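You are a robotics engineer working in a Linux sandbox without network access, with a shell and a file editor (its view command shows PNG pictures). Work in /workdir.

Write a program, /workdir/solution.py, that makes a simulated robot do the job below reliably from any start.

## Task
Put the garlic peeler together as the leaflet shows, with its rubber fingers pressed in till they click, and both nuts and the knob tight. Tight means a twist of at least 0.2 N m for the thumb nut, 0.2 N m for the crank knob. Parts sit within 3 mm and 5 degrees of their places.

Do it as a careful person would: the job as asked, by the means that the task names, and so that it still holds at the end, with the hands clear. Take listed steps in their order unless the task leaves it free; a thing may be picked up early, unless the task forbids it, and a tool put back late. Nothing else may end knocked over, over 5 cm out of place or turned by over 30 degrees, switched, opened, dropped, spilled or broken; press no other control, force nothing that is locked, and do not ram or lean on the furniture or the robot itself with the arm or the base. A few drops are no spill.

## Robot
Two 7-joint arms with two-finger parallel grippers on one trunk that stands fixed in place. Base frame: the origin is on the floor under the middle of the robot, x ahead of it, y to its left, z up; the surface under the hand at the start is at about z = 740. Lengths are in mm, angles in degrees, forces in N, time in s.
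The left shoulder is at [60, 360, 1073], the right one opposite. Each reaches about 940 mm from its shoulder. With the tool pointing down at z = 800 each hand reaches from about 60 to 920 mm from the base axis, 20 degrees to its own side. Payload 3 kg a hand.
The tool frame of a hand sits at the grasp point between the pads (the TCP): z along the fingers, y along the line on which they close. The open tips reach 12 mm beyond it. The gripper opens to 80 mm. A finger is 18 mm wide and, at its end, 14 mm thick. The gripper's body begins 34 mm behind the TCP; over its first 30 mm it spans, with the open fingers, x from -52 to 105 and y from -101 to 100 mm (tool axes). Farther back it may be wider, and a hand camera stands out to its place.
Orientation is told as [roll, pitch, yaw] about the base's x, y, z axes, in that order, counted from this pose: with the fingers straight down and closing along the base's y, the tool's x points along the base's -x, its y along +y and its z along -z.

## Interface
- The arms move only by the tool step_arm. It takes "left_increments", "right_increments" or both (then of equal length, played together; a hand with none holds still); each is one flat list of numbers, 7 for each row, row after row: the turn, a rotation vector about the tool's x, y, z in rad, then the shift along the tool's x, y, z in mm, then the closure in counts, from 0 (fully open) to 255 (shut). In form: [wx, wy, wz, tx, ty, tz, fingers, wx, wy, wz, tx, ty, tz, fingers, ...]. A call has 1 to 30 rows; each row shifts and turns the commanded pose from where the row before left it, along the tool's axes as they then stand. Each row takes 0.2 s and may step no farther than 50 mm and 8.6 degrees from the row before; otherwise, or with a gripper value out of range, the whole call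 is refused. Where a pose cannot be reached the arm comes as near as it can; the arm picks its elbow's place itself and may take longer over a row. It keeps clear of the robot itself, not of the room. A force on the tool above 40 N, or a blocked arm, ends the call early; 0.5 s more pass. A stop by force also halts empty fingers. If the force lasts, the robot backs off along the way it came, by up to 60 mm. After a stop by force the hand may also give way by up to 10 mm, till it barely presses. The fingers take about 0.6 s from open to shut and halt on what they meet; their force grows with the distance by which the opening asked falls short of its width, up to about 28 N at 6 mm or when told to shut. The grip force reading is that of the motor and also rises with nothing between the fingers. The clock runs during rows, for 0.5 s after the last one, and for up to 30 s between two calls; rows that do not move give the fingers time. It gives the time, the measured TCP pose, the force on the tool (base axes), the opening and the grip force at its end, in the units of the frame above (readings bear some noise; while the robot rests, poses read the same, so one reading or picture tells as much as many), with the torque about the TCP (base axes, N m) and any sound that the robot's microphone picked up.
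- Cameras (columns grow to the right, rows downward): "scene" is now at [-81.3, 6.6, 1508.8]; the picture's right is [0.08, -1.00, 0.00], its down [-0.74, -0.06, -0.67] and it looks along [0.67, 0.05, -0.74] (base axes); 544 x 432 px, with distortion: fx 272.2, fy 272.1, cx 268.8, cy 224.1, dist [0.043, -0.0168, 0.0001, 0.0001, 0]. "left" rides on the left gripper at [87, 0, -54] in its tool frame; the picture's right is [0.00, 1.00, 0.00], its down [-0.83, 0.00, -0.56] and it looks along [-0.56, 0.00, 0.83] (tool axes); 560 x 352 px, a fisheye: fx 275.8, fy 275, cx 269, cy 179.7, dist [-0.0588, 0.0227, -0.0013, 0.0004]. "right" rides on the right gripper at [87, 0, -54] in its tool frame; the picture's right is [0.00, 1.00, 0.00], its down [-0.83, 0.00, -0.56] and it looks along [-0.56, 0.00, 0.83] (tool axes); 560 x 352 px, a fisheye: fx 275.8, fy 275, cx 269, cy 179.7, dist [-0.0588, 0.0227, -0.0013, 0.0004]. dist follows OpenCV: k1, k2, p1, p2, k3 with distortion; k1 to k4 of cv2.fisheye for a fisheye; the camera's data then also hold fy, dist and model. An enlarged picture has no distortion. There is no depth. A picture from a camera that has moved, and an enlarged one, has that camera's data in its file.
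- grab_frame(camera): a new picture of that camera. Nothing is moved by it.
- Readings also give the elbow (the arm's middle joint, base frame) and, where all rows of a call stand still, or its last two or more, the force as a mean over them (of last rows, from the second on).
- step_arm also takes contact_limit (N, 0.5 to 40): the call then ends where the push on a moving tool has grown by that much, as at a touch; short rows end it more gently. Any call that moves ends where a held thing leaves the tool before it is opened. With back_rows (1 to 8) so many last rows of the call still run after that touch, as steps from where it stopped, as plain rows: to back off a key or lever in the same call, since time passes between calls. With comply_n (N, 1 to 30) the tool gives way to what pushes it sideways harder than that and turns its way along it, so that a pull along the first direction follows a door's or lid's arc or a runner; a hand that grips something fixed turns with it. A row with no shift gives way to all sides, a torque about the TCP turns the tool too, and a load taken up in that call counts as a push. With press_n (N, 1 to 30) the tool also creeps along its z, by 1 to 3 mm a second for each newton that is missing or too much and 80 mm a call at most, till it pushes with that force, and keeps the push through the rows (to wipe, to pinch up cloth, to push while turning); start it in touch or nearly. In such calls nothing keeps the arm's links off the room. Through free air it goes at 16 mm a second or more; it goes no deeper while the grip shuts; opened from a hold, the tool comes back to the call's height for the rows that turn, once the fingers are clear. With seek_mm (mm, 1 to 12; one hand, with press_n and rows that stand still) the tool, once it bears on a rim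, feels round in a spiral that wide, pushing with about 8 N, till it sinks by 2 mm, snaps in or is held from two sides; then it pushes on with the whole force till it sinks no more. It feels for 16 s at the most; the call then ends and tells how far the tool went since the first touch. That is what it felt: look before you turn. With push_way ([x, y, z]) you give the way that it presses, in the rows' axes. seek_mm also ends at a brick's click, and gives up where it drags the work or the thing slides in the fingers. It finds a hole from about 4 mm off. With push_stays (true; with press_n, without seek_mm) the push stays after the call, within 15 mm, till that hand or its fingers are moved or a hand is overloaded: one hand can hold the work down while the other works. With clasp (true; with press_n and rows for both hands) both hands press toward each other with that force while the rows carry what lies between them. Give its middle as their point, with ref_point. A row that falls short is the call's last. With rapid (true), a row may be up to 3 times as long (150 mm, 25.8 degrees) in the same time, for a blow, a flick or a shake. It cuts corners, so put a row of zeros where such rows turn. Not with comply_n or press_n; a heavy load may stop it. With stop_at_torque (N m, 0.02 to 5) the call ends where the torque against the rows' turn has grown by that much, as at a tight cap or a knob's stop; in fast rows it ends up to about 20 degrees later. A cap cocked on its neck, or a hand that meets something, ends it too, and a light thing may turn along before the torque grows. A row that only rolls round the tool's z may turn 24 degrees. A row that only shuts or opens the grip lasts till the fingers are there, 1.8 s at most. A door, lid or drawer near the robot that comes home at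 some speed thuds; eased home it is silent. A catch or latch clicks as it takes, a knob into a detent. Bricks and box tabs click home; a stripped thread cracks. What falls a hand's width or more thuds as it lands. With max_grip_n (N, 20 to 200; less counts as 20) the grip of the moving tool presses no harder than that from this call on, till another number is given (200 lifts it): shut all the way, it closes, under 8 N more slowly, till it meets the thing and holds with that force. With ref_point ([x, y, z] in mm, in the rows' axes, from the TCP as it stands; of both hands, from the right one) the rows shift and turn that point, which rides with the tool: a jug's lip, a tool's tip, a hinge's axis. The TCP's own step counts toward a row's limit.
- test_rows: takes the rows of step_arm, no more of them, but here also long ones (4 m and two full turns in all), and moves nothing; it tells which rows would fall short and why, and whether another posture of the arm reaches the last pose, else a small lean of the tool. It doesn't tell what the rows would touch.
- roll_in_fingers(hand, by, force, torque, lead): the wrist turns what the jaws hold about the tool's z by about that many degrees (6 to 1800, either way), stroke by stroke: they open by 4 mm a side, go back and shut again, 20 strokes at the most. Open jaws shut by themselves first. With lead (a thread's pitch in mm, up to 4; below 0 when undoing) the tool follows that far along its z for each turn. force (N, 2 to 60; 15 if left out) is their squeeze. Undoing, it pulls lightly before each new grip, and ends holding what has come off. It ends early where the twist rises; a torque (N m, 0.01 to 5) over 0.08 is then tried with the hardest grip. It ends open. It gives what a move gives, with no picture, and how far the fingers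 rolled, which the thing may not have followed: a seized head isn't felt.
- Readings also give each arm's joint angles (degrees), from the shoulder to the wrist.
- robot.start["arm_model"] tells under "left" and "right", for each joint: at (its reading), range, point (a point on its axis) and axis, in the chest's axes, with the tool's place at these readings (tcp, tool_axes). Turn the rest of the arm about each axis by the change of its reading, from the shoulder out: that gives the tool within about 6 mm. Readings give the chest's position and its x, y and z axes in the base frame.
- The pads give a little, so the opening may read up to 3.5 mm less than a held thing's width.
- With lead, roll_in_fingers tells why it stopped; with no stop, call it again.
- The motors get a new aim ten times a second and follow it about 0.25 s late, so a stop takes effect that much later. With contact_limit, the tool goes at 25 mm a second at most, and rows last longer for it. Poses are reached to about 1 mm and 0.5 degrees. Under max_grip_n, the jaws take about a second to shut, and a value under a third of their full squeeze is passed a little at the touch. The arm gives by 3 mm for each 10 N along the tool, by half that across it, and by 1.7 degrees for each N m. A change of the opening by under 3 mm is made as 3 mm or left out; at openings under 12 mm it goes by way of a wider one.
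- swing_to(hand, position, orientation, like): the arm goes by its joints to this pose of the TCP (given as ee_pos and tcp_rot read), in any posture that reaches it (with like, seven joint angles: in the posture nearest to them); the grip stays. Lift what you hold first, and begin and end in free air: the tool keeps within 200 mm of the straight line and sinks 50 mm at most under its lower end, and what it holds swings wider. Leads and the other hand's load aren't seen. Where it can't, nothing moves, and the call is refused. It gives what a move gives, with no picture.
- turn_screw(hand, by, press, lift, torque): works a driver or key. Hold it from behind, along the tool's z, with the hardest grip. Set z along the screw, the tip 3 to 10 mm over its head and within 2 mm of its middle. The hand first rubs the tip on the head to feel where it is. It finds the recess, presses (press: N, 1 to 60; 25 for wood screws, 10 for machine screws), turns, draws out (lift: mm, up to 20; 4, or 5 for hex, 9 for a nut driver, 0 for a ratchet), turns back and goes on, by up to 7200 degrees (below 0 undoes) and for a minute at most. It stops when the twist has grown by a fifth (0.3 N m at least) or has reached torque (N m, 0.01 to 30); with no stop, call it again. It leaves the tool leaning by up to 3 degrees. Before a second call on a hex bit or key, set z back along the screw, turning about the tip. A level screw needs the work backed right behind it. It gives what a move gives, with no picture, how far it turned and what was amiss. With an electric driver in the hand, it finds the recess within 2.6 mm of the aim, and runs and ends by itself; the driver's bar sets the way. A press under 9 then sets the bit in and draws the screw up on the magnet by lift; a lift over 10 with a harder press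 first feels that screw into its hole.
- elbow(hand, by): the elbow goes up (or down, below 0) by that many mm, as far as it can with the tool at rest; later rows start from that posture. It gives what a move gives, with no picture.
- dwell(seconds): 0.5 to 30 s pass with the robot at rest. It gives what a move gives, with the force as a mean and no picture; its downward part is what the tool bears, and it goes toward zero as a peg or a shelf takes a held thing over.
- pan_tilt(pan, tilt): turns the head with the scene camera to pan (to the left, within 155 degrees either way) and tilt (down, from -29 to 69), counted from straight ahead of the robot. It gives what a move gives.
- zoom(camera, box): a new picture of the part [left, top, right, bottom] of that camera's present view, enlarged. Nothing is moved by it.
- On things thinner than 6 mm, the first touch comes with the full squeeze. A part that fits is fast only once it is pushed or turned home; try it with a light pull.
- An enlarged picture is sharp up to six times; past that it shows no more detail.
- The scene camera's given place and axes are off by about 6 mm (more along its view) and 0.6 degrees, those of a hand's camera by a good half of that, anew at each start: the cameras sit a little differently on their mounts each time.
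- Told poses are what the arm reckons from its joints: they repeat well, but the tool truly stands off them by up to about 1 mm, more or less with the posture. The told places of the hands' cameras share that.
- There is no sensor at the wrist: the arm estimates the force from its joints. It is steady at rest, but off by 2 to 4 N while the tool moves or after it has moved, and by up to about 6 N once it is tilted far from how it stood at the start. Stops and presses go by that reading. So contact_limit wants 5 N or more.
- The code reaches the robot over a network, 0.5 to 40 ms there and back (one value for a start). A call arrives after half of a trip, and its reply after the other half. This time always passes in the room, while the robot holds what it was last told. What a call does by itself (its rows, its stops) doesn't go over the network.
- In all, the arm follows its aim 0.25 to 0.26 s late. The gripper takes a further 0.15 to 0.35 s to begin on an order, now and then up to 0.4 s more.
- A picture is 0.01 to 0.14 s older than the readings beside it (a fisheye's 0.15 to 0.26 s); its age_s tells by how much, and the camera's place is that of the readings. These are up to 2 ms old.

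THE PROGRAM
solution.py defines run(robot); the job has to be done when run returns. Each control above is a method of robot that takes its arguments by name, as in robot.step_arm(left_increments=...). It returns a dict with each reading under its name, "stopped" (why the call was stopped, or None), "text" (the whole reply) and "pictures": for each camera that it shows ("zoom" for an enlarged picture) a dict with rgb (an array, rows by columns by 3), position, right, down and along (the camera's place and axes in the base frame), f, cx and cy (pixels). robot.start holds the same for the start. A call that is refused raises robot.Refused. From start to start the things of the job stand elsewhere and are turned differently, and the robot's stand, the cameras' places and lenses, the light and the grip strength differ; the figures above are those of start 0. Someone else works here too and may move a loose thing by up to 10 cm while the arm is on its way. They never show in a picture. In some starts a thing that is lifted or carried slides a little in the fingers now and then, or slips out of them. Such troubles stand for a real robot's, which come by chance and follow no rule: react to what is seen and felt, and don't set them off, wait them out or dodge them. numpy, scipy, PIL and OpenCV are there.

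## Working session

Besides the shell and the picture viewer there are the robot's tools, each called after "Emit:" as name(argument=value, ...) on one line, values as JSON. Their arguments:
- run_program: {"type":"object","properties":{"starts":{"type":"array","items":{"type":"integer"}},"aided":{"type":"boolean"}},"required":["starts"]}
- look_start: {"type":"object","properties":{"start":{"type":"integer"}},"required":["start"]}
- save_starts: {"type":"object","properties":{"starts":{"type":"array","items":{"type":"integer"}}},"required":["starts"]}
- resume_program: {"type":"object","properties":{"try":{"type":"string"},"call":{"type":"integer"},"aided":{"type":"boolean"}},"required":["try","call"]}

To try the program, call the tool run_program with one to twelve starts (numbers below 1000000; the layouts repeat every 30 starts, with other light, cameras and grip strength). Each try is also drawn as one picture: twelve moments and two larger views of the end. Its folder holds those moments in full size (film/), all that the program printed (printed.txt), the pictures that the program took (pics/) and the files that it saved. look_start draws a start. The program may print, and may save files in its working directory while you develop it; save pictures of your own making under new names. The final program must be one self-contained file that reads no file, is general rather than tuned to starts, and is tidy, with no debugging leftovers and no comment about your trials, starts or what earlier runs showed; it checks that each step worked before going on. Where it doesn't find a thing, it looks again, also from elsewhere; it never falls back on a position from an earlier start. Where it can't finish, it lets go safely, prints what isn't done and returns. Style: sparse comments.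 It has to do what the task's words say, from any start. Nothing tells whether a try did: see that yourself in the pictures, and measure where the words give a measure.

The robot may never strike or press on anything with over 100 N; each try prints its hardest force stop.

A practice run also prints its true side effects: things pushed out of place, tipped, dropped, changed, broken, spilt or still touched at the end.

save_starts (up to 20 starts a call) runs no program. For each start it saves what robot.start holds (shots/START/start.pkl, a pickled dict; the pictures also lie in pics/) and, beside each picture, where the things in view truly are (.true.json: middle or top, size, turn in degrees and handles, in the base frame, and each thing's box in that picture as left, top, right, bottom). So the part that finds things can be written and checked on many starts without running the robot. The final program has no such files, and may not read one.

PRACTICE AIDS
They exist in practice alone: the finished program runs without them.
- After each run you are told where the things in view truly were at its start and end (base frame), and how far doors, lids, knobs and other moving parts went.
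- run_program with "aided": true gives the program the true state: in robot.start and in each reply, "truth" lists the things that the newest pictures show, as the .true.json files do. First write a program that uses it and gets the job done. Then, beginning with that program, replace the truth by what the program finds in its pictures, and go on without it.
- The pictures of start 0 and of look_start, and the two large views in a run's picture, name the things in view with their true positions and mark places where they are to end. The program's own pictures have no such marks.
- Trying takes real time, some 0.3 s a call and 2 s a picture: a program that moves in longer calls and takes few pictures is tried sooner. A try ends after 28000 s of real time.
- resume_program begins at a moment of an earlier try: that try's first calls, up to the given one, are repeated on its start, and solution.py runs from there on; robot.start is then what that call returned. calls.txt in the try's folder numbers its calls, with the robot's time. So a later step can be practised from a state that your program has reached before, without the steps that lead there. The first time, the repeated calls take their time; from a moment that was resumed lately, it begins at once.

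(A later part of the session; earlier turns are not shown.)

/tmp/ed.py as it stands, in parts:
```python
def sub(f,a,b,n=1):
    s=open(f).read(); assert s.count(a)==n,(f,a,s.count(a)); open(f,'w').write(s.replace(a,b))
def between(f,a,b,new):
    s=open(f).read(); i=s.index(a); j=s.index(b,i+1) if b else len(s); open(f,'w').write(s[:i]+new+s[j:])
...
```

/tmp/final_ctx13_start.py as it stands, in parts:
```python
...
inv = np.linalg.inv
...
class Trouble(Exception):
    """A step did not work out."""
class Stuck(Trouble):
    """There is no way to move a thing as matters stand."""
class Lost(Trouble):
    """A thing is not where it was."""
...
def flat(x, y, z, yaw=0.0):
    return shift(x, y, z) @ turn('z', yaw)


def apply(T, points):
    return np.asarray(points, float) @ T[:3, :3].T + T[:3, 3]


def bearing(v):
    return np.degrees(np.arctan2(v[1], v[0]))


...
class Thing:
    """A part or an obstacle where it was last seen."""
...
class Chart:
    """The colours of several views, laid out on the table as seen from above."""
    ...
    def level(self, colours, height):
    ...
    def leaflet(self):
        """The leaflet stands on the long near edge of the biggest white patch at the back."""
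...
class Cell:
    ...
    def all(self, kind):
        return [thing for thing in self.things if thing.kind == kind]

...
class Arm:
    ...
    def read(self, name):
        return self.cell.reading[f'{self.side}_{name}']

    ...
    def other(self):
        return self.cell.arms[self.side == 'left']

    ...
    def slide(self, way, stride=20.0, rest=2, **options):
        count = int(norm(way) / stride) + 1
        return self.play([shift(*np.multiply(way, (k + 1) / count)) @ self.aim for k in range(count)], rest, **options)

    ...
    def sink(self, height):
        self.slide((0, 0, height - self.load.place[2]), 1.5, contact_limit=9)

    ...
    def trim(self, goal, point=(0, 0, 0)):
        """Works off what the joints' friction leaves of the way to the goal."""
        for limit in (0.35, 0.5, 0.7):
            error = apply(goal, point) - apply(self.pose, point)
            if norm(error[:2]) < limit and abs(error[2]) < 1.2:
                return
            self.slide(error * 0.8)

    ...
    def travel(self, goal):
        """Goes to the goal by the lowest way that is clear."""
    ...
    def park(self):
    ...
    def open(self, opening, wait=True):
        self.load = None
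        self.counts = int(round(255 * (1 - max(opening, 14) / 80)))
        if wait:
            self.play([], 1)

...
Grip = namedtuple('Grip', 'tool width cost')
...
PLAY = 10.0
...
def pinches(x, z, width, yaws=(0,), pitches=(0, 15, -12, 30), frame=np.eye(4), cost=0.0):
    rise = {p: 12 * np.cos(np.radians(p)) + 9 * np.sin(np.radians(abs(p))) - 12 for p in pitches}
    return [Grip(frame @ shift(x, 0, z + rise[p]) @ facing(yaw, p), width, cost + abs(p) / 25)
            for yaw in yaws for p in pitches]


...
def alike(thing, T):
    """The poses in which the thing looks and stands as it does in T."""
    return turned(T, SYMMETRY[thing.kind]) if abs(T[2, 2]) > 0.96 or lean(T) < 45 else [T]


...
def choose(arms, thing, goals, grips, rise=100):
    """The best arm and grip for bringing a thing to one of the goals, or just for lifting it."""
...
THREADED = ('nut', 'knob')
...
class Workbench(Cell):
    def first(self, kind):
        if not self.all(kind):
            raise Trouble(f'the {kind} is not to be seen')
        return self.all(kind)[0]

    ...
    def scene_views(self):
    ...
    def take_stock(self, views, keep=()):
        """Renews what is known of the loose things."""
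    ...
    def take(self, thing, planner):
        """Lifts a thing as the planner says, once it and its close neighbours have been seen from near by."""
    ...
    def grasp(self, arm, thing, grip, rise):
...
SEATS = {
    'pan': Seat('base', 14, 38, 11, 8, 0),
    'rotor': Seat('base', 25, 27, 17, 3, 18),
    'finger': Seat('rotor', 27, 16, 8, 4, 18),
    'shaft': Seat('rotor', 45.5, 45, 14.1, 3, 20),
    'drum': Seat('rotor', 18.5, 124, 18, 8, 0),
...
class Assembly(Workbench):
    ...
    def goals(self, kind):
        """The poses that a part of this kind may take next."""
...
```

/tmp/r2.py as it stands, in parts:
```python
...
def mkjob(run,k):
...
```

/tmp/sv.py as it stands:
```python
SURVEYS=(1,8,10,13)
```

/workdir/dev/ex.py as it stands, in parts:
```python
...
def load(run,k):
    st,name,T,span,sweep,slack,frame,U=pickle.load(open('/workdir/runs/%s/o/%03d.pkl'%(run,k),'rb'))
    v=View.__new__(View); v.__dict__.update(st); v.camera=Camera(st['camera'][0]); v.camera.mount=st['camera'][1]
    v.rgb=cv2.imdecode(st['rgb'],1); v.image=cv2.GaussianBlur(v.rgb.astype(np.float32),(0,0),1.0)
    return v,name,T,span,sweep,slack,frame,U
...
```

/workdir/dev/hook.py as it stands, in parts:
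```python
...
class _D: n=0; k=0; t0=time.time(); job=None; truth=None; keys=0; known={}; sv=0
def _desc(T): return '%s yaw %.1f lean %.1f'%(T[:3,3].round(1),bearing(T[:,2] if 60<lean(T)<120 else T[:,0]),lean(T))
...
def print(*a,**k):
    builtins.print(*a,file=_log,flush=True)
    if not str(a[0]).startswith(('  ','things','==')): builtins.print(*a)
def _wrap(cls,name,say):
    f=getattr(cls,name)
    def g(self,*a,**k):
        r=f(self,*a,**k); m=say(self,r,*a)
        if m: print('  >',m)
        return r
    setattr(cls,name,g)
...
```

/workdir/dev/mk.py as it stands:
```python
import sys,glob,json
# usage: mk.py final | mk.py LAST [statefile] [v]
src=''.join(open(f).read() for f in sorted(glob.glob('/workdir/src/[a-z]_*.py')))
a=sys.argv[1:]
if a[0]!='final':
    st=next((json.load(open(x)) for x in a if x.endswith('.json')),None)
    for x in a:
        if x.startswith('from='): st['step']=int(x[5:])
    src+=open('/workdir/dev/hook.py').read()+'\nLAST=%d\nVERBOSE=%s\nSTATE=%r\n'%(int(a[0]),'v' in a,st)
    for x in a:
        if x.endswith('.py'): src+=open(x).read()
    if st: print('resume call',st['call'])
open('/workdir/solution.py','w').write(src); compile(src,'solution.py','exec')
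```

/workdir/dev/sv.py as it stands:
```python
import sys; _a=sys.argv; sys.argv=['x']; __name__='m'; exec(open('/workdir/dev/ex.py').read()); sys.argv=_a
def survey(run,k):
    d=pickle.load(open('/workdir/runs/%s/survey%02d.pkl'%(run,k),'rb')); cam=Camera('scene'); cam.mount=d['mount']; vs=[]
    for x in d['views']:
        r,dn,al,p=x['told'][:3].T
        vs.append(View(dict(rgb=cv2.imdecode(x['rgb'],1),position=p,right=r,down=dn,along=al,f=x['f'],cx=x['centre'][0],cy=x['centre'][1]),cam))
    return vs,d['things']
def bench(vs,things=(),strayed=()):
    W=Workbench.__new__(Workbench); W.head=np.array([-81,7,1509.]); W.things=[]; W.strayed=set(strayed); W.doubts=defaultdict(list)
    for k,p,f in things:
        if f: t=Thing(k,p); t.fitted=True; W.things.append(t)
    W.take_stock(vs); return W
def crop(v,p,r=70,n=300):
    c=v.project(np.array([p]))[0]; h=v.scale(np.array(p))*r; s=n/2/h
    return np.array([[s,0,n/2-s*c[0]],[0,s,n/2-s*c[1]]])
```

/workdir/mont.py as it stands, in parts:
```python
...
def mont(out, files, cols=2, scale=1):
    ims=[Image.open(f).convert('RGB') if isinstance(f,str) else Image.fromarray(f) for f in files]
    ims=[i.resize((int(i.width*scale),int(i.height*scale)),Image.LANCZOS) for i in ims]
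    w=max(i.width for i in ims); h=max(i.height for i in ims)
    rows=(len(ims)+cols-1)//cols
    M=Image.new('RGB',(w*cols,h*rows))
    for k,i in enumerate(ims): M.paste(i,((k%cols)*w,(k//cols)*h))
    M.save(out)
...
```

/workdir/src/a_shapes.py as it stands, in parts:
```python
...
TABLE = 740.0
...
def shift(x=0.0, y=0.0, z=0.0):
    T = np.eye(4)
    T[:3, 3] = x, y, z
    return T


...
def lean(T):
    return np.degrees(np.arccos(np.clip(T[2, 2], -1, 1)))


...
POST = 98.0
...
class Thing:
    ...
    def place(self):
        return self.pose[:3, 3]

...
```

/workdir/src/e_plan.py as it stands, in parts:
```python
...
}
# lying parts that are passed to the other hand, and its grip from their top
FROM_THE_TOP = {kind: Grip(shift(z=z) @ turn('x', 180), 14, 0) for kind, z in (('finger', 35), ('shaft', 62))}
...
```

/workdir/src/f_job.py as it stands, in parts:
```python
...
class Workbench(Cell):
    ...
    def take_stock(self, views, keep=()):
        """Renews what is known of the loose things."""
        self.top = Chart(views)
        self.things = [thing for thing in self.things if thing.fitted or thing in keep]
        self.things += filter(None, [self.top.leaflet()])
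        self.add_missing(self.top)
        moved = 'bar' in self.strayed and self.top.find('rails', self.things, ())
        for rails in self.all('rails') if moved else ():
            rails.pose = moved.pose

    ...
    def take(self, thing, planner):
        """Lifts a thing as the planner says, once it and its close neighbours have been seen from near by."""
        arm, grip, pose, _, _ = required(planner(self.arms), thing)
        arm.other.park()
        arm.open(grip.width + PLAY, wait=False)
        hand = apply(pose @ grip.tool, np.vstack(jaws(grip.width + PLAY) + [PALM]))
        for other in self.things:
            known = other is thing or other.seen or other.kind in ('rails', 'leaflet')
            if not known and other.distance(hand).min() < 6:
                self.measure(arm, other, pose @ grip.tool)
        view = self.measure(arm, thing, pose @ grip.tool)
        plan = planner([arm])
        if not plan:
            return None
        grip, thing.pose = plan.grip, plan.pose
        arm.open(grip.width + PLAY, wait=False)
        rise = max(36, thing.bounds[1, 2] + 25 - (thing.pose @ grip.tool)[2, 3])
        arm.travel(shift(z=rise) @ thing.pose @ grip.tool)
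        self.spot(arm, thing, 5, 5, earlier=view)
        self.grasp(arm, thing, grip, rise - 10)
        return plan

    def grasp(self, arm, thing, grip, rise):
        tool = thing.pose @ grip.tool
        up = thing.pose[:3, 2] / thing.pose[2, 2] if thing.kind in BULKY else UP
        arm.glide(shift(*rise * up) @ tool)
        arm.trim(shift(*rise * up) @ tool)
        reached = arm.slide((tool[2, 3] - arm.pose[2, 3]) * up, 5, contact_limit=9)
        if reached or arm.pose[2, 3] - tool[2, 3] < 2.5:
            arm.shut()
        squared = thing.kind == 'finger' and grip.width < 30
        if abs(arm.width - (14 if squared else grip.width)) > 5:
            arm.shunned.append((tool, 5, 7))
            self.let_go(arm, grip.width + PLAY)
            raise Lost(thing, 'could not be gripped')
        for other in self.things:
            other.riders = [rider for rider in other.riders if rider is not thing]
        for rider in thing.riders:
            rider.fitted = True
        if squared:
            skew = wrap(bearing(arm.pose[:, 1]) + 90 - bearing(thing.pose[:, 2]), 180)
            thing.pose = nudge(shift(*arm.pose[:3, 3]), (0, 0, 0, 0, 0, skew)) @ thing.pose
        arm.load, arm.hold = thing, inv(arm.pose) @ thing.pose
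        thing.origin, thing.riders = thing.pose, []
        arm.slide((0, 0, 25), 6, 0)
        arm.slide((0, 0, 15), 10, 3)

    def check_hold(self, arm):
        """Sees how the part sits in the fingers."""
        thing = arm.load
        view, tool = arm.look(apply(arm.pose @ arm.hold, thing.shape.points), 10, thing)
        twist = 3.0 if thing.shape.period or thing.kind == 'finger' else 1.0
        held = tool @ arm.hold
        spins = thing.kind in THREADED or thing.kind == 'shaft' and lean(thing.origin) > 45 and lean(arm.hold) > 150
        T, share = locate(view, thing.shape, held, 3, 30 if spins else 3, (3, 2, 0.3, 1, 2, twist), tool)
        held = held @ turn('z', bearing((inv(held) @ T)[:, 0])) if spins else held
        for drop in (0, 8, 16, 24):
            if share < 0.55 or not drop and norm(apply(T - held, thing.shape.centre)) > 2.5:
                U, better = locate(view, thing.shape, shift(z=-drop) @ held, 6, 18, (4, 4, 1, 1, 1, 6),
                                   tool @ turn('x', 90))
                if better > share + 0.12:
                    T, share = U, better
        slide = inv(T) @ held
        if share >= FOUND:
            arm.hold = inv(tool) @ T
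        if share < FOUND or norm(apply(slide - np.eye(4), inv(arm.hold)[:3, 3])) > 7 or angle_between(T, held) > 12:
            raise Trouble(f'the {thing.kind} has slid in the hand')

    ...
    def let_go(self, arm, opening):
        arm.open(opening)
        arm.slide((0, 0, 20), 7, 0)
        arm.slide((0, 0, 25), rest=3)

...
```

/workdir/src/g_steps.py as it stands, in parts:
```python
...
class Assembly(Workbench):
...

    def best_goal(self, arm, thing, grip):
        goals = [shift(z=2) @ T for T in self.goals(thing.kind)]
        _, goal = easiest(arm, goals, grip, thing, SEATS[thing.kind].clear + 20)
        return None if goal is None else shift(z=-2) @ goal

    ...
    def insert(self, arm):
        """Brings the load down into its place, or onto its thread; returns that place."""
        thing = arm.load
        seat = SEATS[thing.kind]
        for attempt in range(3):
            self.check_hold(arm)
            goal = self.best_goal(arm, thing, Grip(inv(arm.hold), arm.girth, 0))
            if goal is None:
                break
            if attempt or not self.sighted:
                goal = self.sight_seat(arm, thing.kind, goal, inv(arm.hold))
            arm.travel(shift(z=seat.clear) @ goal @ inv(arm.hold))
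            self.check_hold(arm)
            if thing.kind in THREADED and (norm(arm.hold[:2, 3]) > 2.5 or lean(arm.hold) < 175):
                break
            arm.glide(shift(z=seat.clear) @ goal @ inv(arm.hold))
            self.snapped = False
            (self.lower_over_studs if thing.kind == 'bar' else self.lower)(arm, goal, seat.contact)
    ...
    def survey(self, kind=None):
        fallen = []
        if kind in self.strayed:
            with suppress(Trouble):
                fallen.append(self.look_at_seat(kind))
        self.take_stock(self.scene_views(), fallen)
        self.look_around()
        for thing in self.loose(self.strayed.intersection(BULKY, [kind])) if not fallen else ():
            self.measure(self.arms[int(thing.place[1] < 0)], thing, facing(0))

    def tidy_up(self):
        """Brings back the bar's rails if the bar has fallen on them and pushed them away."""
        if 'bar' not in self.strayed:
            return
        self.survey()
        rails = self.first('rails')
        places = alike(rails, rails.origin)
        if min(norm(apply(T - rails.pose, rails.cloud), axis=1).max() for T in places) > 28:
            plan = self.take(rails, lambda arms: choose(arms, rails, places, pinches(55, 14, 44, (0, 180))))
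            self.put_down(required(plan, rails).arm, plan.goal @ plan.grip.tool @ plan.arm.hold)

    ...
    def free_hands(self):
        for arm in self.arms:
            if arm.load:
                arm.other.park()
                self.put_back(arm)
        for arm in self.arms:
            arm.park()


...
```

```bash
cd /workdir; cat > /tmp/r4.py <<'EOF'
exec(open('/workdir/dev/sv.py').read())
import json
def white(ch):
    self=ch
    white = cv2.morphologyEx(self.level(['white', 'grey'], 1), cv2.MORPH_OPEN, np.ones((2, 2)))
    white = cv2.morphologyEx(white * cv2.dilate(self.level(['white'], 1), np.ones((9, 9))), cv2.MORPH_CLOSE, np.ones((5, 5)))
    return cv2.morphologyEx(white, cv2.MORPH_OPEN, np.ones((13, 13)))
ims=[]
for run,k in (('042_start98',1),('042_start98',3),('042_start90',1),('042_start90',3),('042_start105',8),('042_start99',6),('042_start102',4),('042_start93',4)):
    vs,th=survey(run,k); ch=Chart(vs); l=ch.leaflet()
    im=np.dstack([white(ch)*255]*3).astype(np.uint8)
    a,b=(((ch.FAR,ch.LEFT)-apply(l.pose,(0,y,0))[:2])[::-1]/2 for y in (-240,240))
    cv2.line(im,tuple(a.astype(int)),tuple(b.astype(int)),(255,0,0),1); ims.append(im[:300,150:650].copy())
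mont('/workdir/v/a.png',ims,4)
for d in sorted(glob.glob('/workdir/runs/03[78]_start*')):
    st=json.load(open(d+'/state00.json')); T={k:np.array(p) for k,p,f,r in st['things']}
    L=flat(*T['leaflet'][:2,3],bearing(T['leaflet'][:,1])-90)
    print(d[-8:],T['leaflet'][:2,3].round(),round(bearing(L[:,0])),[(k,apply(inv(L),T[k][:3,3])[:2].round().tolist()) for k in('rotor','pan')])
EOF
timeout 250 python /tmp/r4.py
```

```text
_start49 [723. 123.] 0 [('rotor', [-339.0, 150.0]), ('pan', [-129.0, 231.0])]
_start60 [839. -75.] 0 [('rotor', [-367.0, 350.0]), ('pan', [-28.0, 416.0])]
_start62 [838. 118.] 0 [('rotor', [-344.0, 143.0]), ('pan', [-150.0, 220.0])]
_start63 [751.  58.] 0 [('rotor', [-348.0, 332.0]), ('pan', [-183.0, 327.0])]
_start65 [831. 183.] 0 [('rotor', [-343.0, 157.0]), ('pan', [-149.0, 211.0])]
_start66 [845.  50.] 0 [('rotor', [-341.0, 219.0]), ('pan', [-122.0, 285.0])]
_start68 [808.  16.] 0 [('rotor', [-334.0, 331.0]), ('pan', [-97.0, 371.0])]
_start69 [733. 174.] 0 [('rotor', [-364.0, 203.0]), ('pan', [-135.0, 284.0])]
_start70 [807. 211.] 0 [('rotor', [-383.0, 190.0]), ('pan', [-143.0, 169.0])]
_start71 [751.  53.] 0 [('rotor', [-372.0, 291.0]), ('pan', [-136.0, 348.0])]
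_start72 [ 754. -104.] 0 [('rotor', [-400.0, 277.0]), ('pan', [-28.0, 413.0])]
_start73 [707.  84.] 0 [('rotor', [-365.0, 214.0]), ('pan', [-160.0, 252.0])]
start101 [753.  55.] 0 [('rotor', [-374.0, 289.0]), ('pan', [-138.0, 347.0])]
_start74 [ 825. -204.] 0 [('rotor', [-300.0, 375.0]), ('pan', [-73.0, 379.0])]
_start75 [872. 128.] 0 [('rotor', [-368.0, 180.0]), ('pan', [-149.0, 254.0])]
_start76 [771. 138.] 0 [('rotor', [-324.0, 268.0]), ('pan', [-132.0, 290.0])]
_start77 [813.  70.] 0 [('rotor', [-338.0, 296.0]), ('pan', [-159.0, 378.0])]
_start78 [ 815. -103.] 0 [('rotor', [-372.0, 241.0]), ('pan', [-135.0, 256.0])]
_start79 [730. 125.] 0 [('rotor', [-347.0, 149.0]), ('pan', [-130.0, 234.0])]
_start91 [742. 158.] 0 [('rotor', [-357.0, 152.0]), ('pan', [-170.0, 210.0])]
_start92 [839.  98.] 0 [('rotor', [-344.0, 162.0]), ('pan', [-151.0, 240.0])]
_start94 [852. -48.] 0 [('rotor', [-368.0, 327.0]), ('pan', [-165.0, 367.0])]
_start97 [802.  22.] 0 [('rotor', [-361.0, 204.0]), ('pan', [-183.0, 211.0])]
_start98 [808.  27.] 0 [('rotor', [-333.0, 319.0]), ('pan', [-95.0, 356.0])]
```

View /workdir/v/a.png

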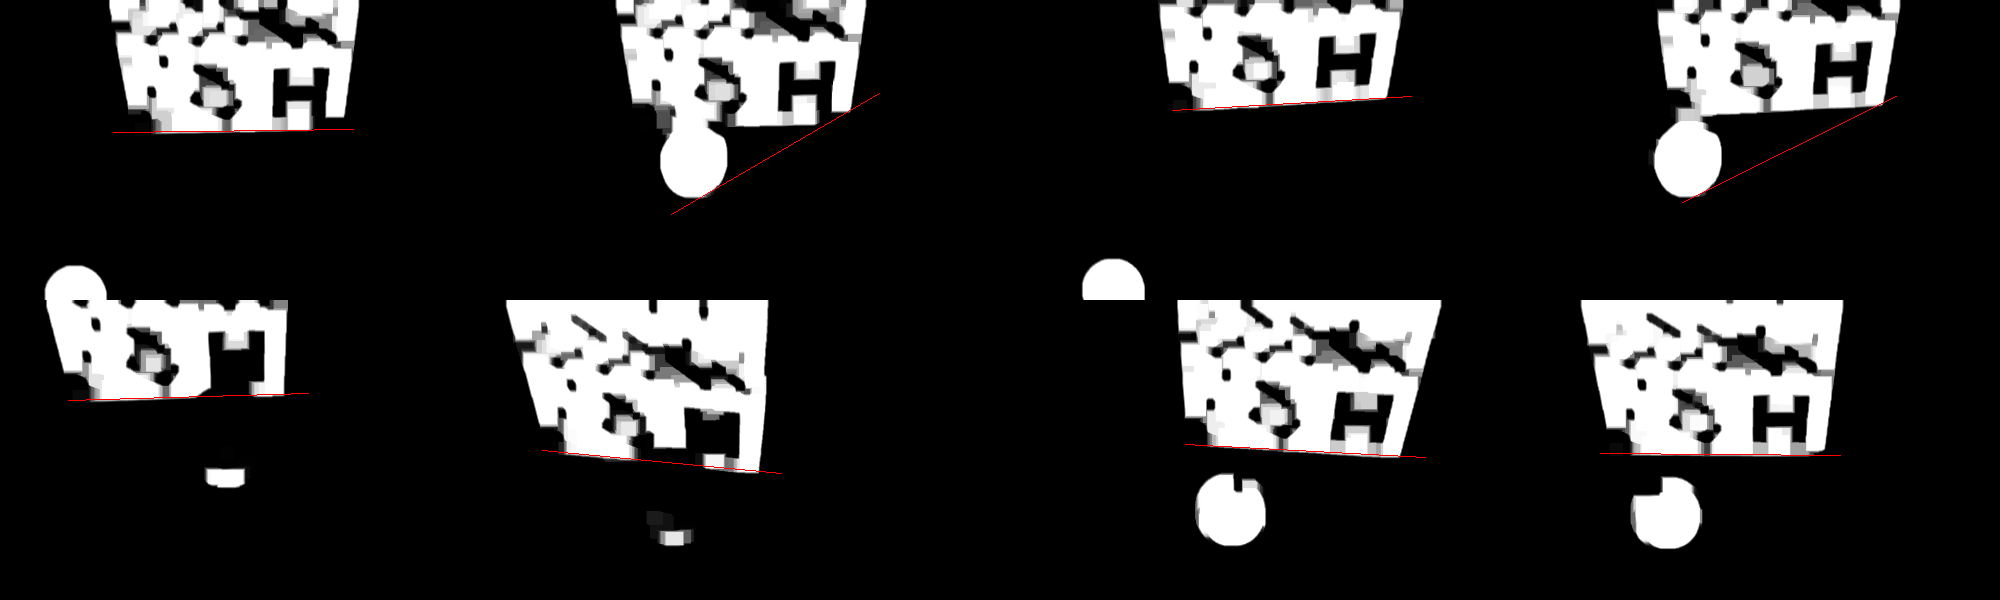

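```bash
cd /workdir; rm -rf /tmp/src_ctx13; cp -r src /tmp/src_ctx13; cat > /tmp/e1.py <<'EOF'
exec(open('/tmp/ed.py').read())
sub(F,"""        self.things += filter(None, [self.top.leaflet()])
""","""        if not self.all('leaflet'):
            self.things += filter(None, [self.top.leaflet()])
""")
sub(G,"self.take_stock(self.scene_views(), fallen)","self.take_stock(self.scene_views(), fallen + self.all('leaflet'))")
sub(G,"""            plan = self.take(rails, lambda arms: choose(arms, rails, places, pinches(55, 14, 44, (0, 180))))
""","""            plan = self.take(rails, lambda arms: choose(arms, rails, places, RAIL_GRIPS))
""")
sub(E,"""# lying parts that are passed""","""RAIL_GRIPS = pinches(55, 14, 44, (0, 180)) + [
    grip for y in (18, -18) for grip in pinches(0, 14, 10, (90, 270), frame=shift(55, y), cost=1)]
# lying parts that are passed""")
sub(F,"""        self.grasp(arm, thing, grip, rise - 10)
        return plan
""","""        self.grasp(arm, thing, grip, rise - 10)
        if not self.on_thread(thing):
            arm.slide((0, 0, 25), 6, 0)
            arm.slide((0, 0, 15), 10, 3)
        return plan
""")
sub(F,"""        thing.origin, thing.riders = thing.pose, []
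        arm.slide((0, 0, 25), 6, 0)
        arm.slide((0, 0, 15), 10, 3)
""","""        thing.origin, thing.riders = thing.pose, []

    def on_thread(self, thing):
        \"\"\"Whether a nut or the knob has dropped onto its stud, where a pull would lift what lies under it.\"\"\"
        if thing.kind not in THREADED or lean(thing.pose) > 8:
            return False
        x, y, z = apply(inv(self.first('base').pose), thing.place)
        across, height = (POST, 102) if thing.kind == 'nut' else (0, 122)
        return np.hypot(abs(x) - across, y) < 3.5 and -3 < z - height < 14
""")
sub(G,"""        seat = SEATS[thing.kind]
        for attempt in range(3):
""","""        seat = SEATS[thing.kind]
        if self.on_thread(thing):
            goal = shift(*thing.place[:2], TABLE + seat.height)
            arm.sink(goal[2, 3] - 1.5)
            return goal
        for attempt in range(3):
""")
EOF
python /tmp/e1.py; grep -n "out of reach\|not to be seen" src/*.py; sed -n '/^SHAPES/,/^}/p' src/a_shapes.py; grep -n "^POST\|^TABLE" src/a_shapes.py
```

```text
src/d_arm.py:134:        """How near its limits the arm is in a pose: 0 at ease, infinite out of reach."""
src/f_job.py:14:            raise Trouble(f'the {kind} is not to be seen')
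src/f_job.py:356:        raise Stuck(f'the {thing.kind} is out of reach')
src/f_job.py:366:        raise Stuck(f'the {thing.kind} is out of reach')
src/g_steps.py:87:            raise Trouble(f'a {kind} is not to be seen')
src/g_steps.py:104:        raise Trouble(f'the {kind} is out of reach')
SHAPES = {
    'base': Shape(sum((lathe([(8, 60), (8, 92), (4, 92)] + STUD, x) for x in (-POST, POST)), []),
                  [oblong(115, 65, 14)] + [ring(r, z, x) for x in (-POST, POST)
                                           for r, z in ((8, 92), (3, 116))], 180),
    'boss': Shape([], [ring(14, 22), ring(11, 25), ring(3.25, 42)]),
    'stud': Shape(lathe(STUD), [ring(3, 116)]),
    'bearing': Shape([], [ring(10.35, 10)]),
    'pan': Shape([], [ring(77, 22), ring(75.8, 22), ring(14.3, 2.5)]),
    'rotor': Shape([], [ring(61, 10), ring(13.9, 34.6), hexagon(12.6, 34.6)]
                   + [ring(4.22, 10, *h) for h in ROTOR_HOLES], 60),
    'finger': Shape(lathe([(2.8, 0), (4, 2), (4, 8), (7.9, 8), (7.9, 11), (6.1, 11)] + RIBS
                          + [(5.8, 38), (3.8, 40)])),
    'shaft': Shape(stack(hexagon(12, 2), hexagon(12, 14)) + lathe([(7, 14), (7, 64)])
                   + stack(hexagon(11, 64), hexagon(11, 74.3), hexagon(8.6, 75.5))
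                   + lathe([(4, 75.5), (4, 86.2), (3, 87.5)]),
                   [ring(7, 64), hexagon(11, 64), hexagon(11, 74.3), hexagon(8.6, 75.5), ring(3, 87.5)]
                   + ridges(11, 64, 74.3) + ridges(12, 2, 14), 60),
    'drum': Shape([], [ring(69.5, 72.5), ring(64.8, 72.5)]),
    'bar': Shape([], [oblong(113.3, 18.7, 10, 3), ring(10.35, 10)]
                 + [ring(4.22, 10, x) for x in (-POST, POST)], 180),
    'nut': Shape(LOBED, [rosette(13, 11.2, 16), rosette(4.3, 3.75, 16)], 60),
    'bush': Shape(lathe([(9.3, 0.5), (10, 1.5), (10, 10), (14, 10), (14, 18)]), [ring(14, 18), ring(8.27, 18)]),
    'crank': Shape(lathe([(9.8, 18.2), (11.3, 38.2), (9, 46.4)], HANDLE) + stack(CRANK_PLATE - 11.5 * UP, CRANK_PLATE),
                   [hexagon(12.6, 12), ring(9, 46.4, HANDLE)] + [CRANK_PLATE[[k - 1, k]] for k in (-1, 0, 1)], 360),
    'knob': Shape(LOBED + CAP, [rosette(13, 11.2, 16), ring(9.1, 18.5)], 60),
    'rails': Shape([], [oblong(5, 22, 12) + (x, 0, 0) for x in (-55, 55)], 180),
    'block': Shape([], [oblong(90, 40, 20, 2.5)] + [ring(4.4, 20, *h) for h in BLOCK_HOLES], 360),
}
14:TABLE = 740.0
151:POST = 98.0
```

```bash
cd /workdir; cat > /tmp/e2.py <<'EOF'
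exec(open('/tmp/ed.py').read())
between(F,"    def on_thread(self, thing):","    def check_hold(","""    def lift(self, arm):
        arm.slide((0, 0, 25), 6, 0)
        arm.slide((0, 0, 15), 10, 3)

""")
sub(F,"""        if not self.on_thread(thing):
            arm.slide((0, 0, 25), 6, 0)
            arm.slide((0, 0, 15), 10, 3)
        return plan
""","""        self.lift(arm)
        return plan
""")
sub(G,"""    def best_goal(self, arm, thing, grip):""","""    def on_thread(self, thing):
        \"\"\"Whether a nut or the knob sits on its stud, where a pull would lift what lies under it.\"\"\"
        if thing.kind not in THREADED or lean(thing.pose) > 8:
            return False
        x, y, z = thing.place - self.goals(thing.kind)[0][:3, 3]
        return np.hypot(x, y) < 3.5 and -3 < z < SEATS[thing.kind].entered + 1

    def lift(self, arm):
        if not self.on_thread(arm.load):
            super().lift(arm)

    def best_goal(self, arm, thing, grip):""")
sub(G,"""            if arm.load:
                arm.other.park()
""","""            if arm.load and self.on_thread(arm.load):
                self.strayed.add(arm.load.kind)
                self.let_go(arm, arm.girth + PLAY)
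            elif arm.load:
                arm.other.park()
""")
sub(F,"raise Trouble(f'the {kind} is not to be seen')","raise Trouble(f'cannot find the {kind}')")
sub(G,"raise Trouble(f'a {kind} is not to be seen')","raise Trouble(f'cannot find a {kind}')")
sub(G,"raise Trouble(f'the {kind} is out of reach')","raise Trouble(f'cannot get hold of the {kind}')")
s=open(F).read().replace("raise Stuck(f'the {thing.kind} is out of reach')","raise Stuck(f'cannot reach the {thing.kind}')"); open(F,'w').write(s)
EOF
python /tmp/e2.py; sed -n '/def grasp/,/def check_hold/p' src/f_job.py | tail -12; cat > /tmp/r5.py <<'EOF'
__name__='m'
exec(open('/tmp/r2.py').read())
for run,k in (('042_start95',15),('042_start105',17)):
    job=mkjob(run,1)
    d=pickle.load(open('/workdir/runs/%s/survey%02d.pkl'%(run,k),'rb')); org=job.first('rails').pose
    job.things=[Thing(a,p) for a,p,f in d['things']]
    r=job.first('rails'); p=choose(job.arms,r,alike(r,org),RAIL_GRIPS); print(p and (p.arm.side,p.grip.width,p.cost))
EOF
timeout 200 python /tmp/r5.py
```

```text
            rider.fitted = True
        if squared:
            skew = wrap(bearing(arm.pose[:, 1]) + 90 - bearing(thing.pose[:, 2]), 180)
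            thing.pose = nudge(shift(*arm.pose[:3, 3]), (0, 0, 0, 0, 0, skew)) @ thing.pose
        arm.load, arm.hold = thing, inv(arm.pose) @ thing.pose
        thing.origin, thing.riders = thing.pose, []

    def lift(self, arm):
        arm.slide((0, 0, 25), 6, 0)
        arm.slide((0, 0, 15), 10, 3)

    def check_hold(self, arm):
('left', 10, np.float64(1.302038912735425))
('left', 10, np.float64(1.3908642154960964))
```

```bash
cd /workdir; cat > dev/x_thread.py <<'EOF'

_ins=Assembly.insert; _cnt=defaultdict(int)
def _insert(self,arm):
    th=arm.load; k=th.kind
    if k in THREADED and self.first('base').place[0]<610 and _cnt[k]<1:
        _cnt[k]+=1; self.check_hold(arm)
        goal=self.best_goal(arm,th,Grip(inv(arm.hold),arm.girth,0))
        arm.travel(shift(z=SEATS[k].clear)@goal@inv(arm.hold)); arm.trim(shift(z=SEATS[k].clear-5)@goal@inv(arm.hold),arm.hold[:3,3])
        print('FALL',k,th.place.round(),'goal',goal[:3,3].round(),'real %.0f'%(time.time()-_D.t0))
        arm.open(min(80,arm.girth+25)); raise Lost(th,'slipped (forced)')
    return _ins(self,arm)
Assembly.insert=_insert
_wrap(Assembly,'look_at_seat',lambda s,r,k:'AT SEAT %s'%_desc(r.pose))
_wrap(Assembly,'on_thread',lambda s,r,k:r and 'ON THREAD %s'%_desc(k.pose))
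EOF
python dev/mk.py 16 dev/x_thread.py; for s in $(seq 0 19); do python - <<EOF
import json,glob
for f in glob.glob('/workdir/shots/$s/pics/*scene*.true.json'):
    d=json.load(open(f))
    print($s,[t.get('centre') for t in (d if isinstance(d,list) else d['things']) if 'base' in t['name']],end='; ')
EOF
done; timeout 200 python dev/mock.py 7
```

```text
0 [[712.0, 97.0, 798.0]]; 1 [[585.0, 100.0, 798.0]]; 2 [[698.0, 56.0, 798.0]]; 3 [[604.0, 160.0, 798.0]]; 4 [[699.0, 49.0, 798.0]]; 5 [[701.0, 109.0, 798.0]]; 6 [[693.0, 66.0, 798.0]]; 7 [[660.0, -21.0, 798.0]]; 8 [[711.0, 95.0, 798.0]]; 9 [[593.0, 144.0, 798.0]]; 10 [[633.0, 147.0, 798.0]]; 11 [[630.0, 108.0, 798.0]]; 12 [[607.0, 40.0, 798.0]]; 13 [[577.0, 38.0, 798.0]]; 14 [[684.0, -71.0, 798.0]]; 15 [[707.0, 45.0, 798.0]]; 16 [[574.0, 154.0, 798.0]]; 17 [[620.0, 162.0, 798.0]]; 18 [[660.0, -100.0, 798.0]]; 19 [[590.0, 111.0, 798.0]]; 7 78s calls 499 zooms 142 t 1118 pa:l ro:r fi:r fi:l fi:l fi:r PUT fi:r dr:r PUT fi:r PUT fi:l fi:l PUT fi:r sh:r dr:r ba:l nu:r nu:r bu:l cr:l kn:l
     HIT left -1 at [658.  20. 834.] in slide<press<press_home
```

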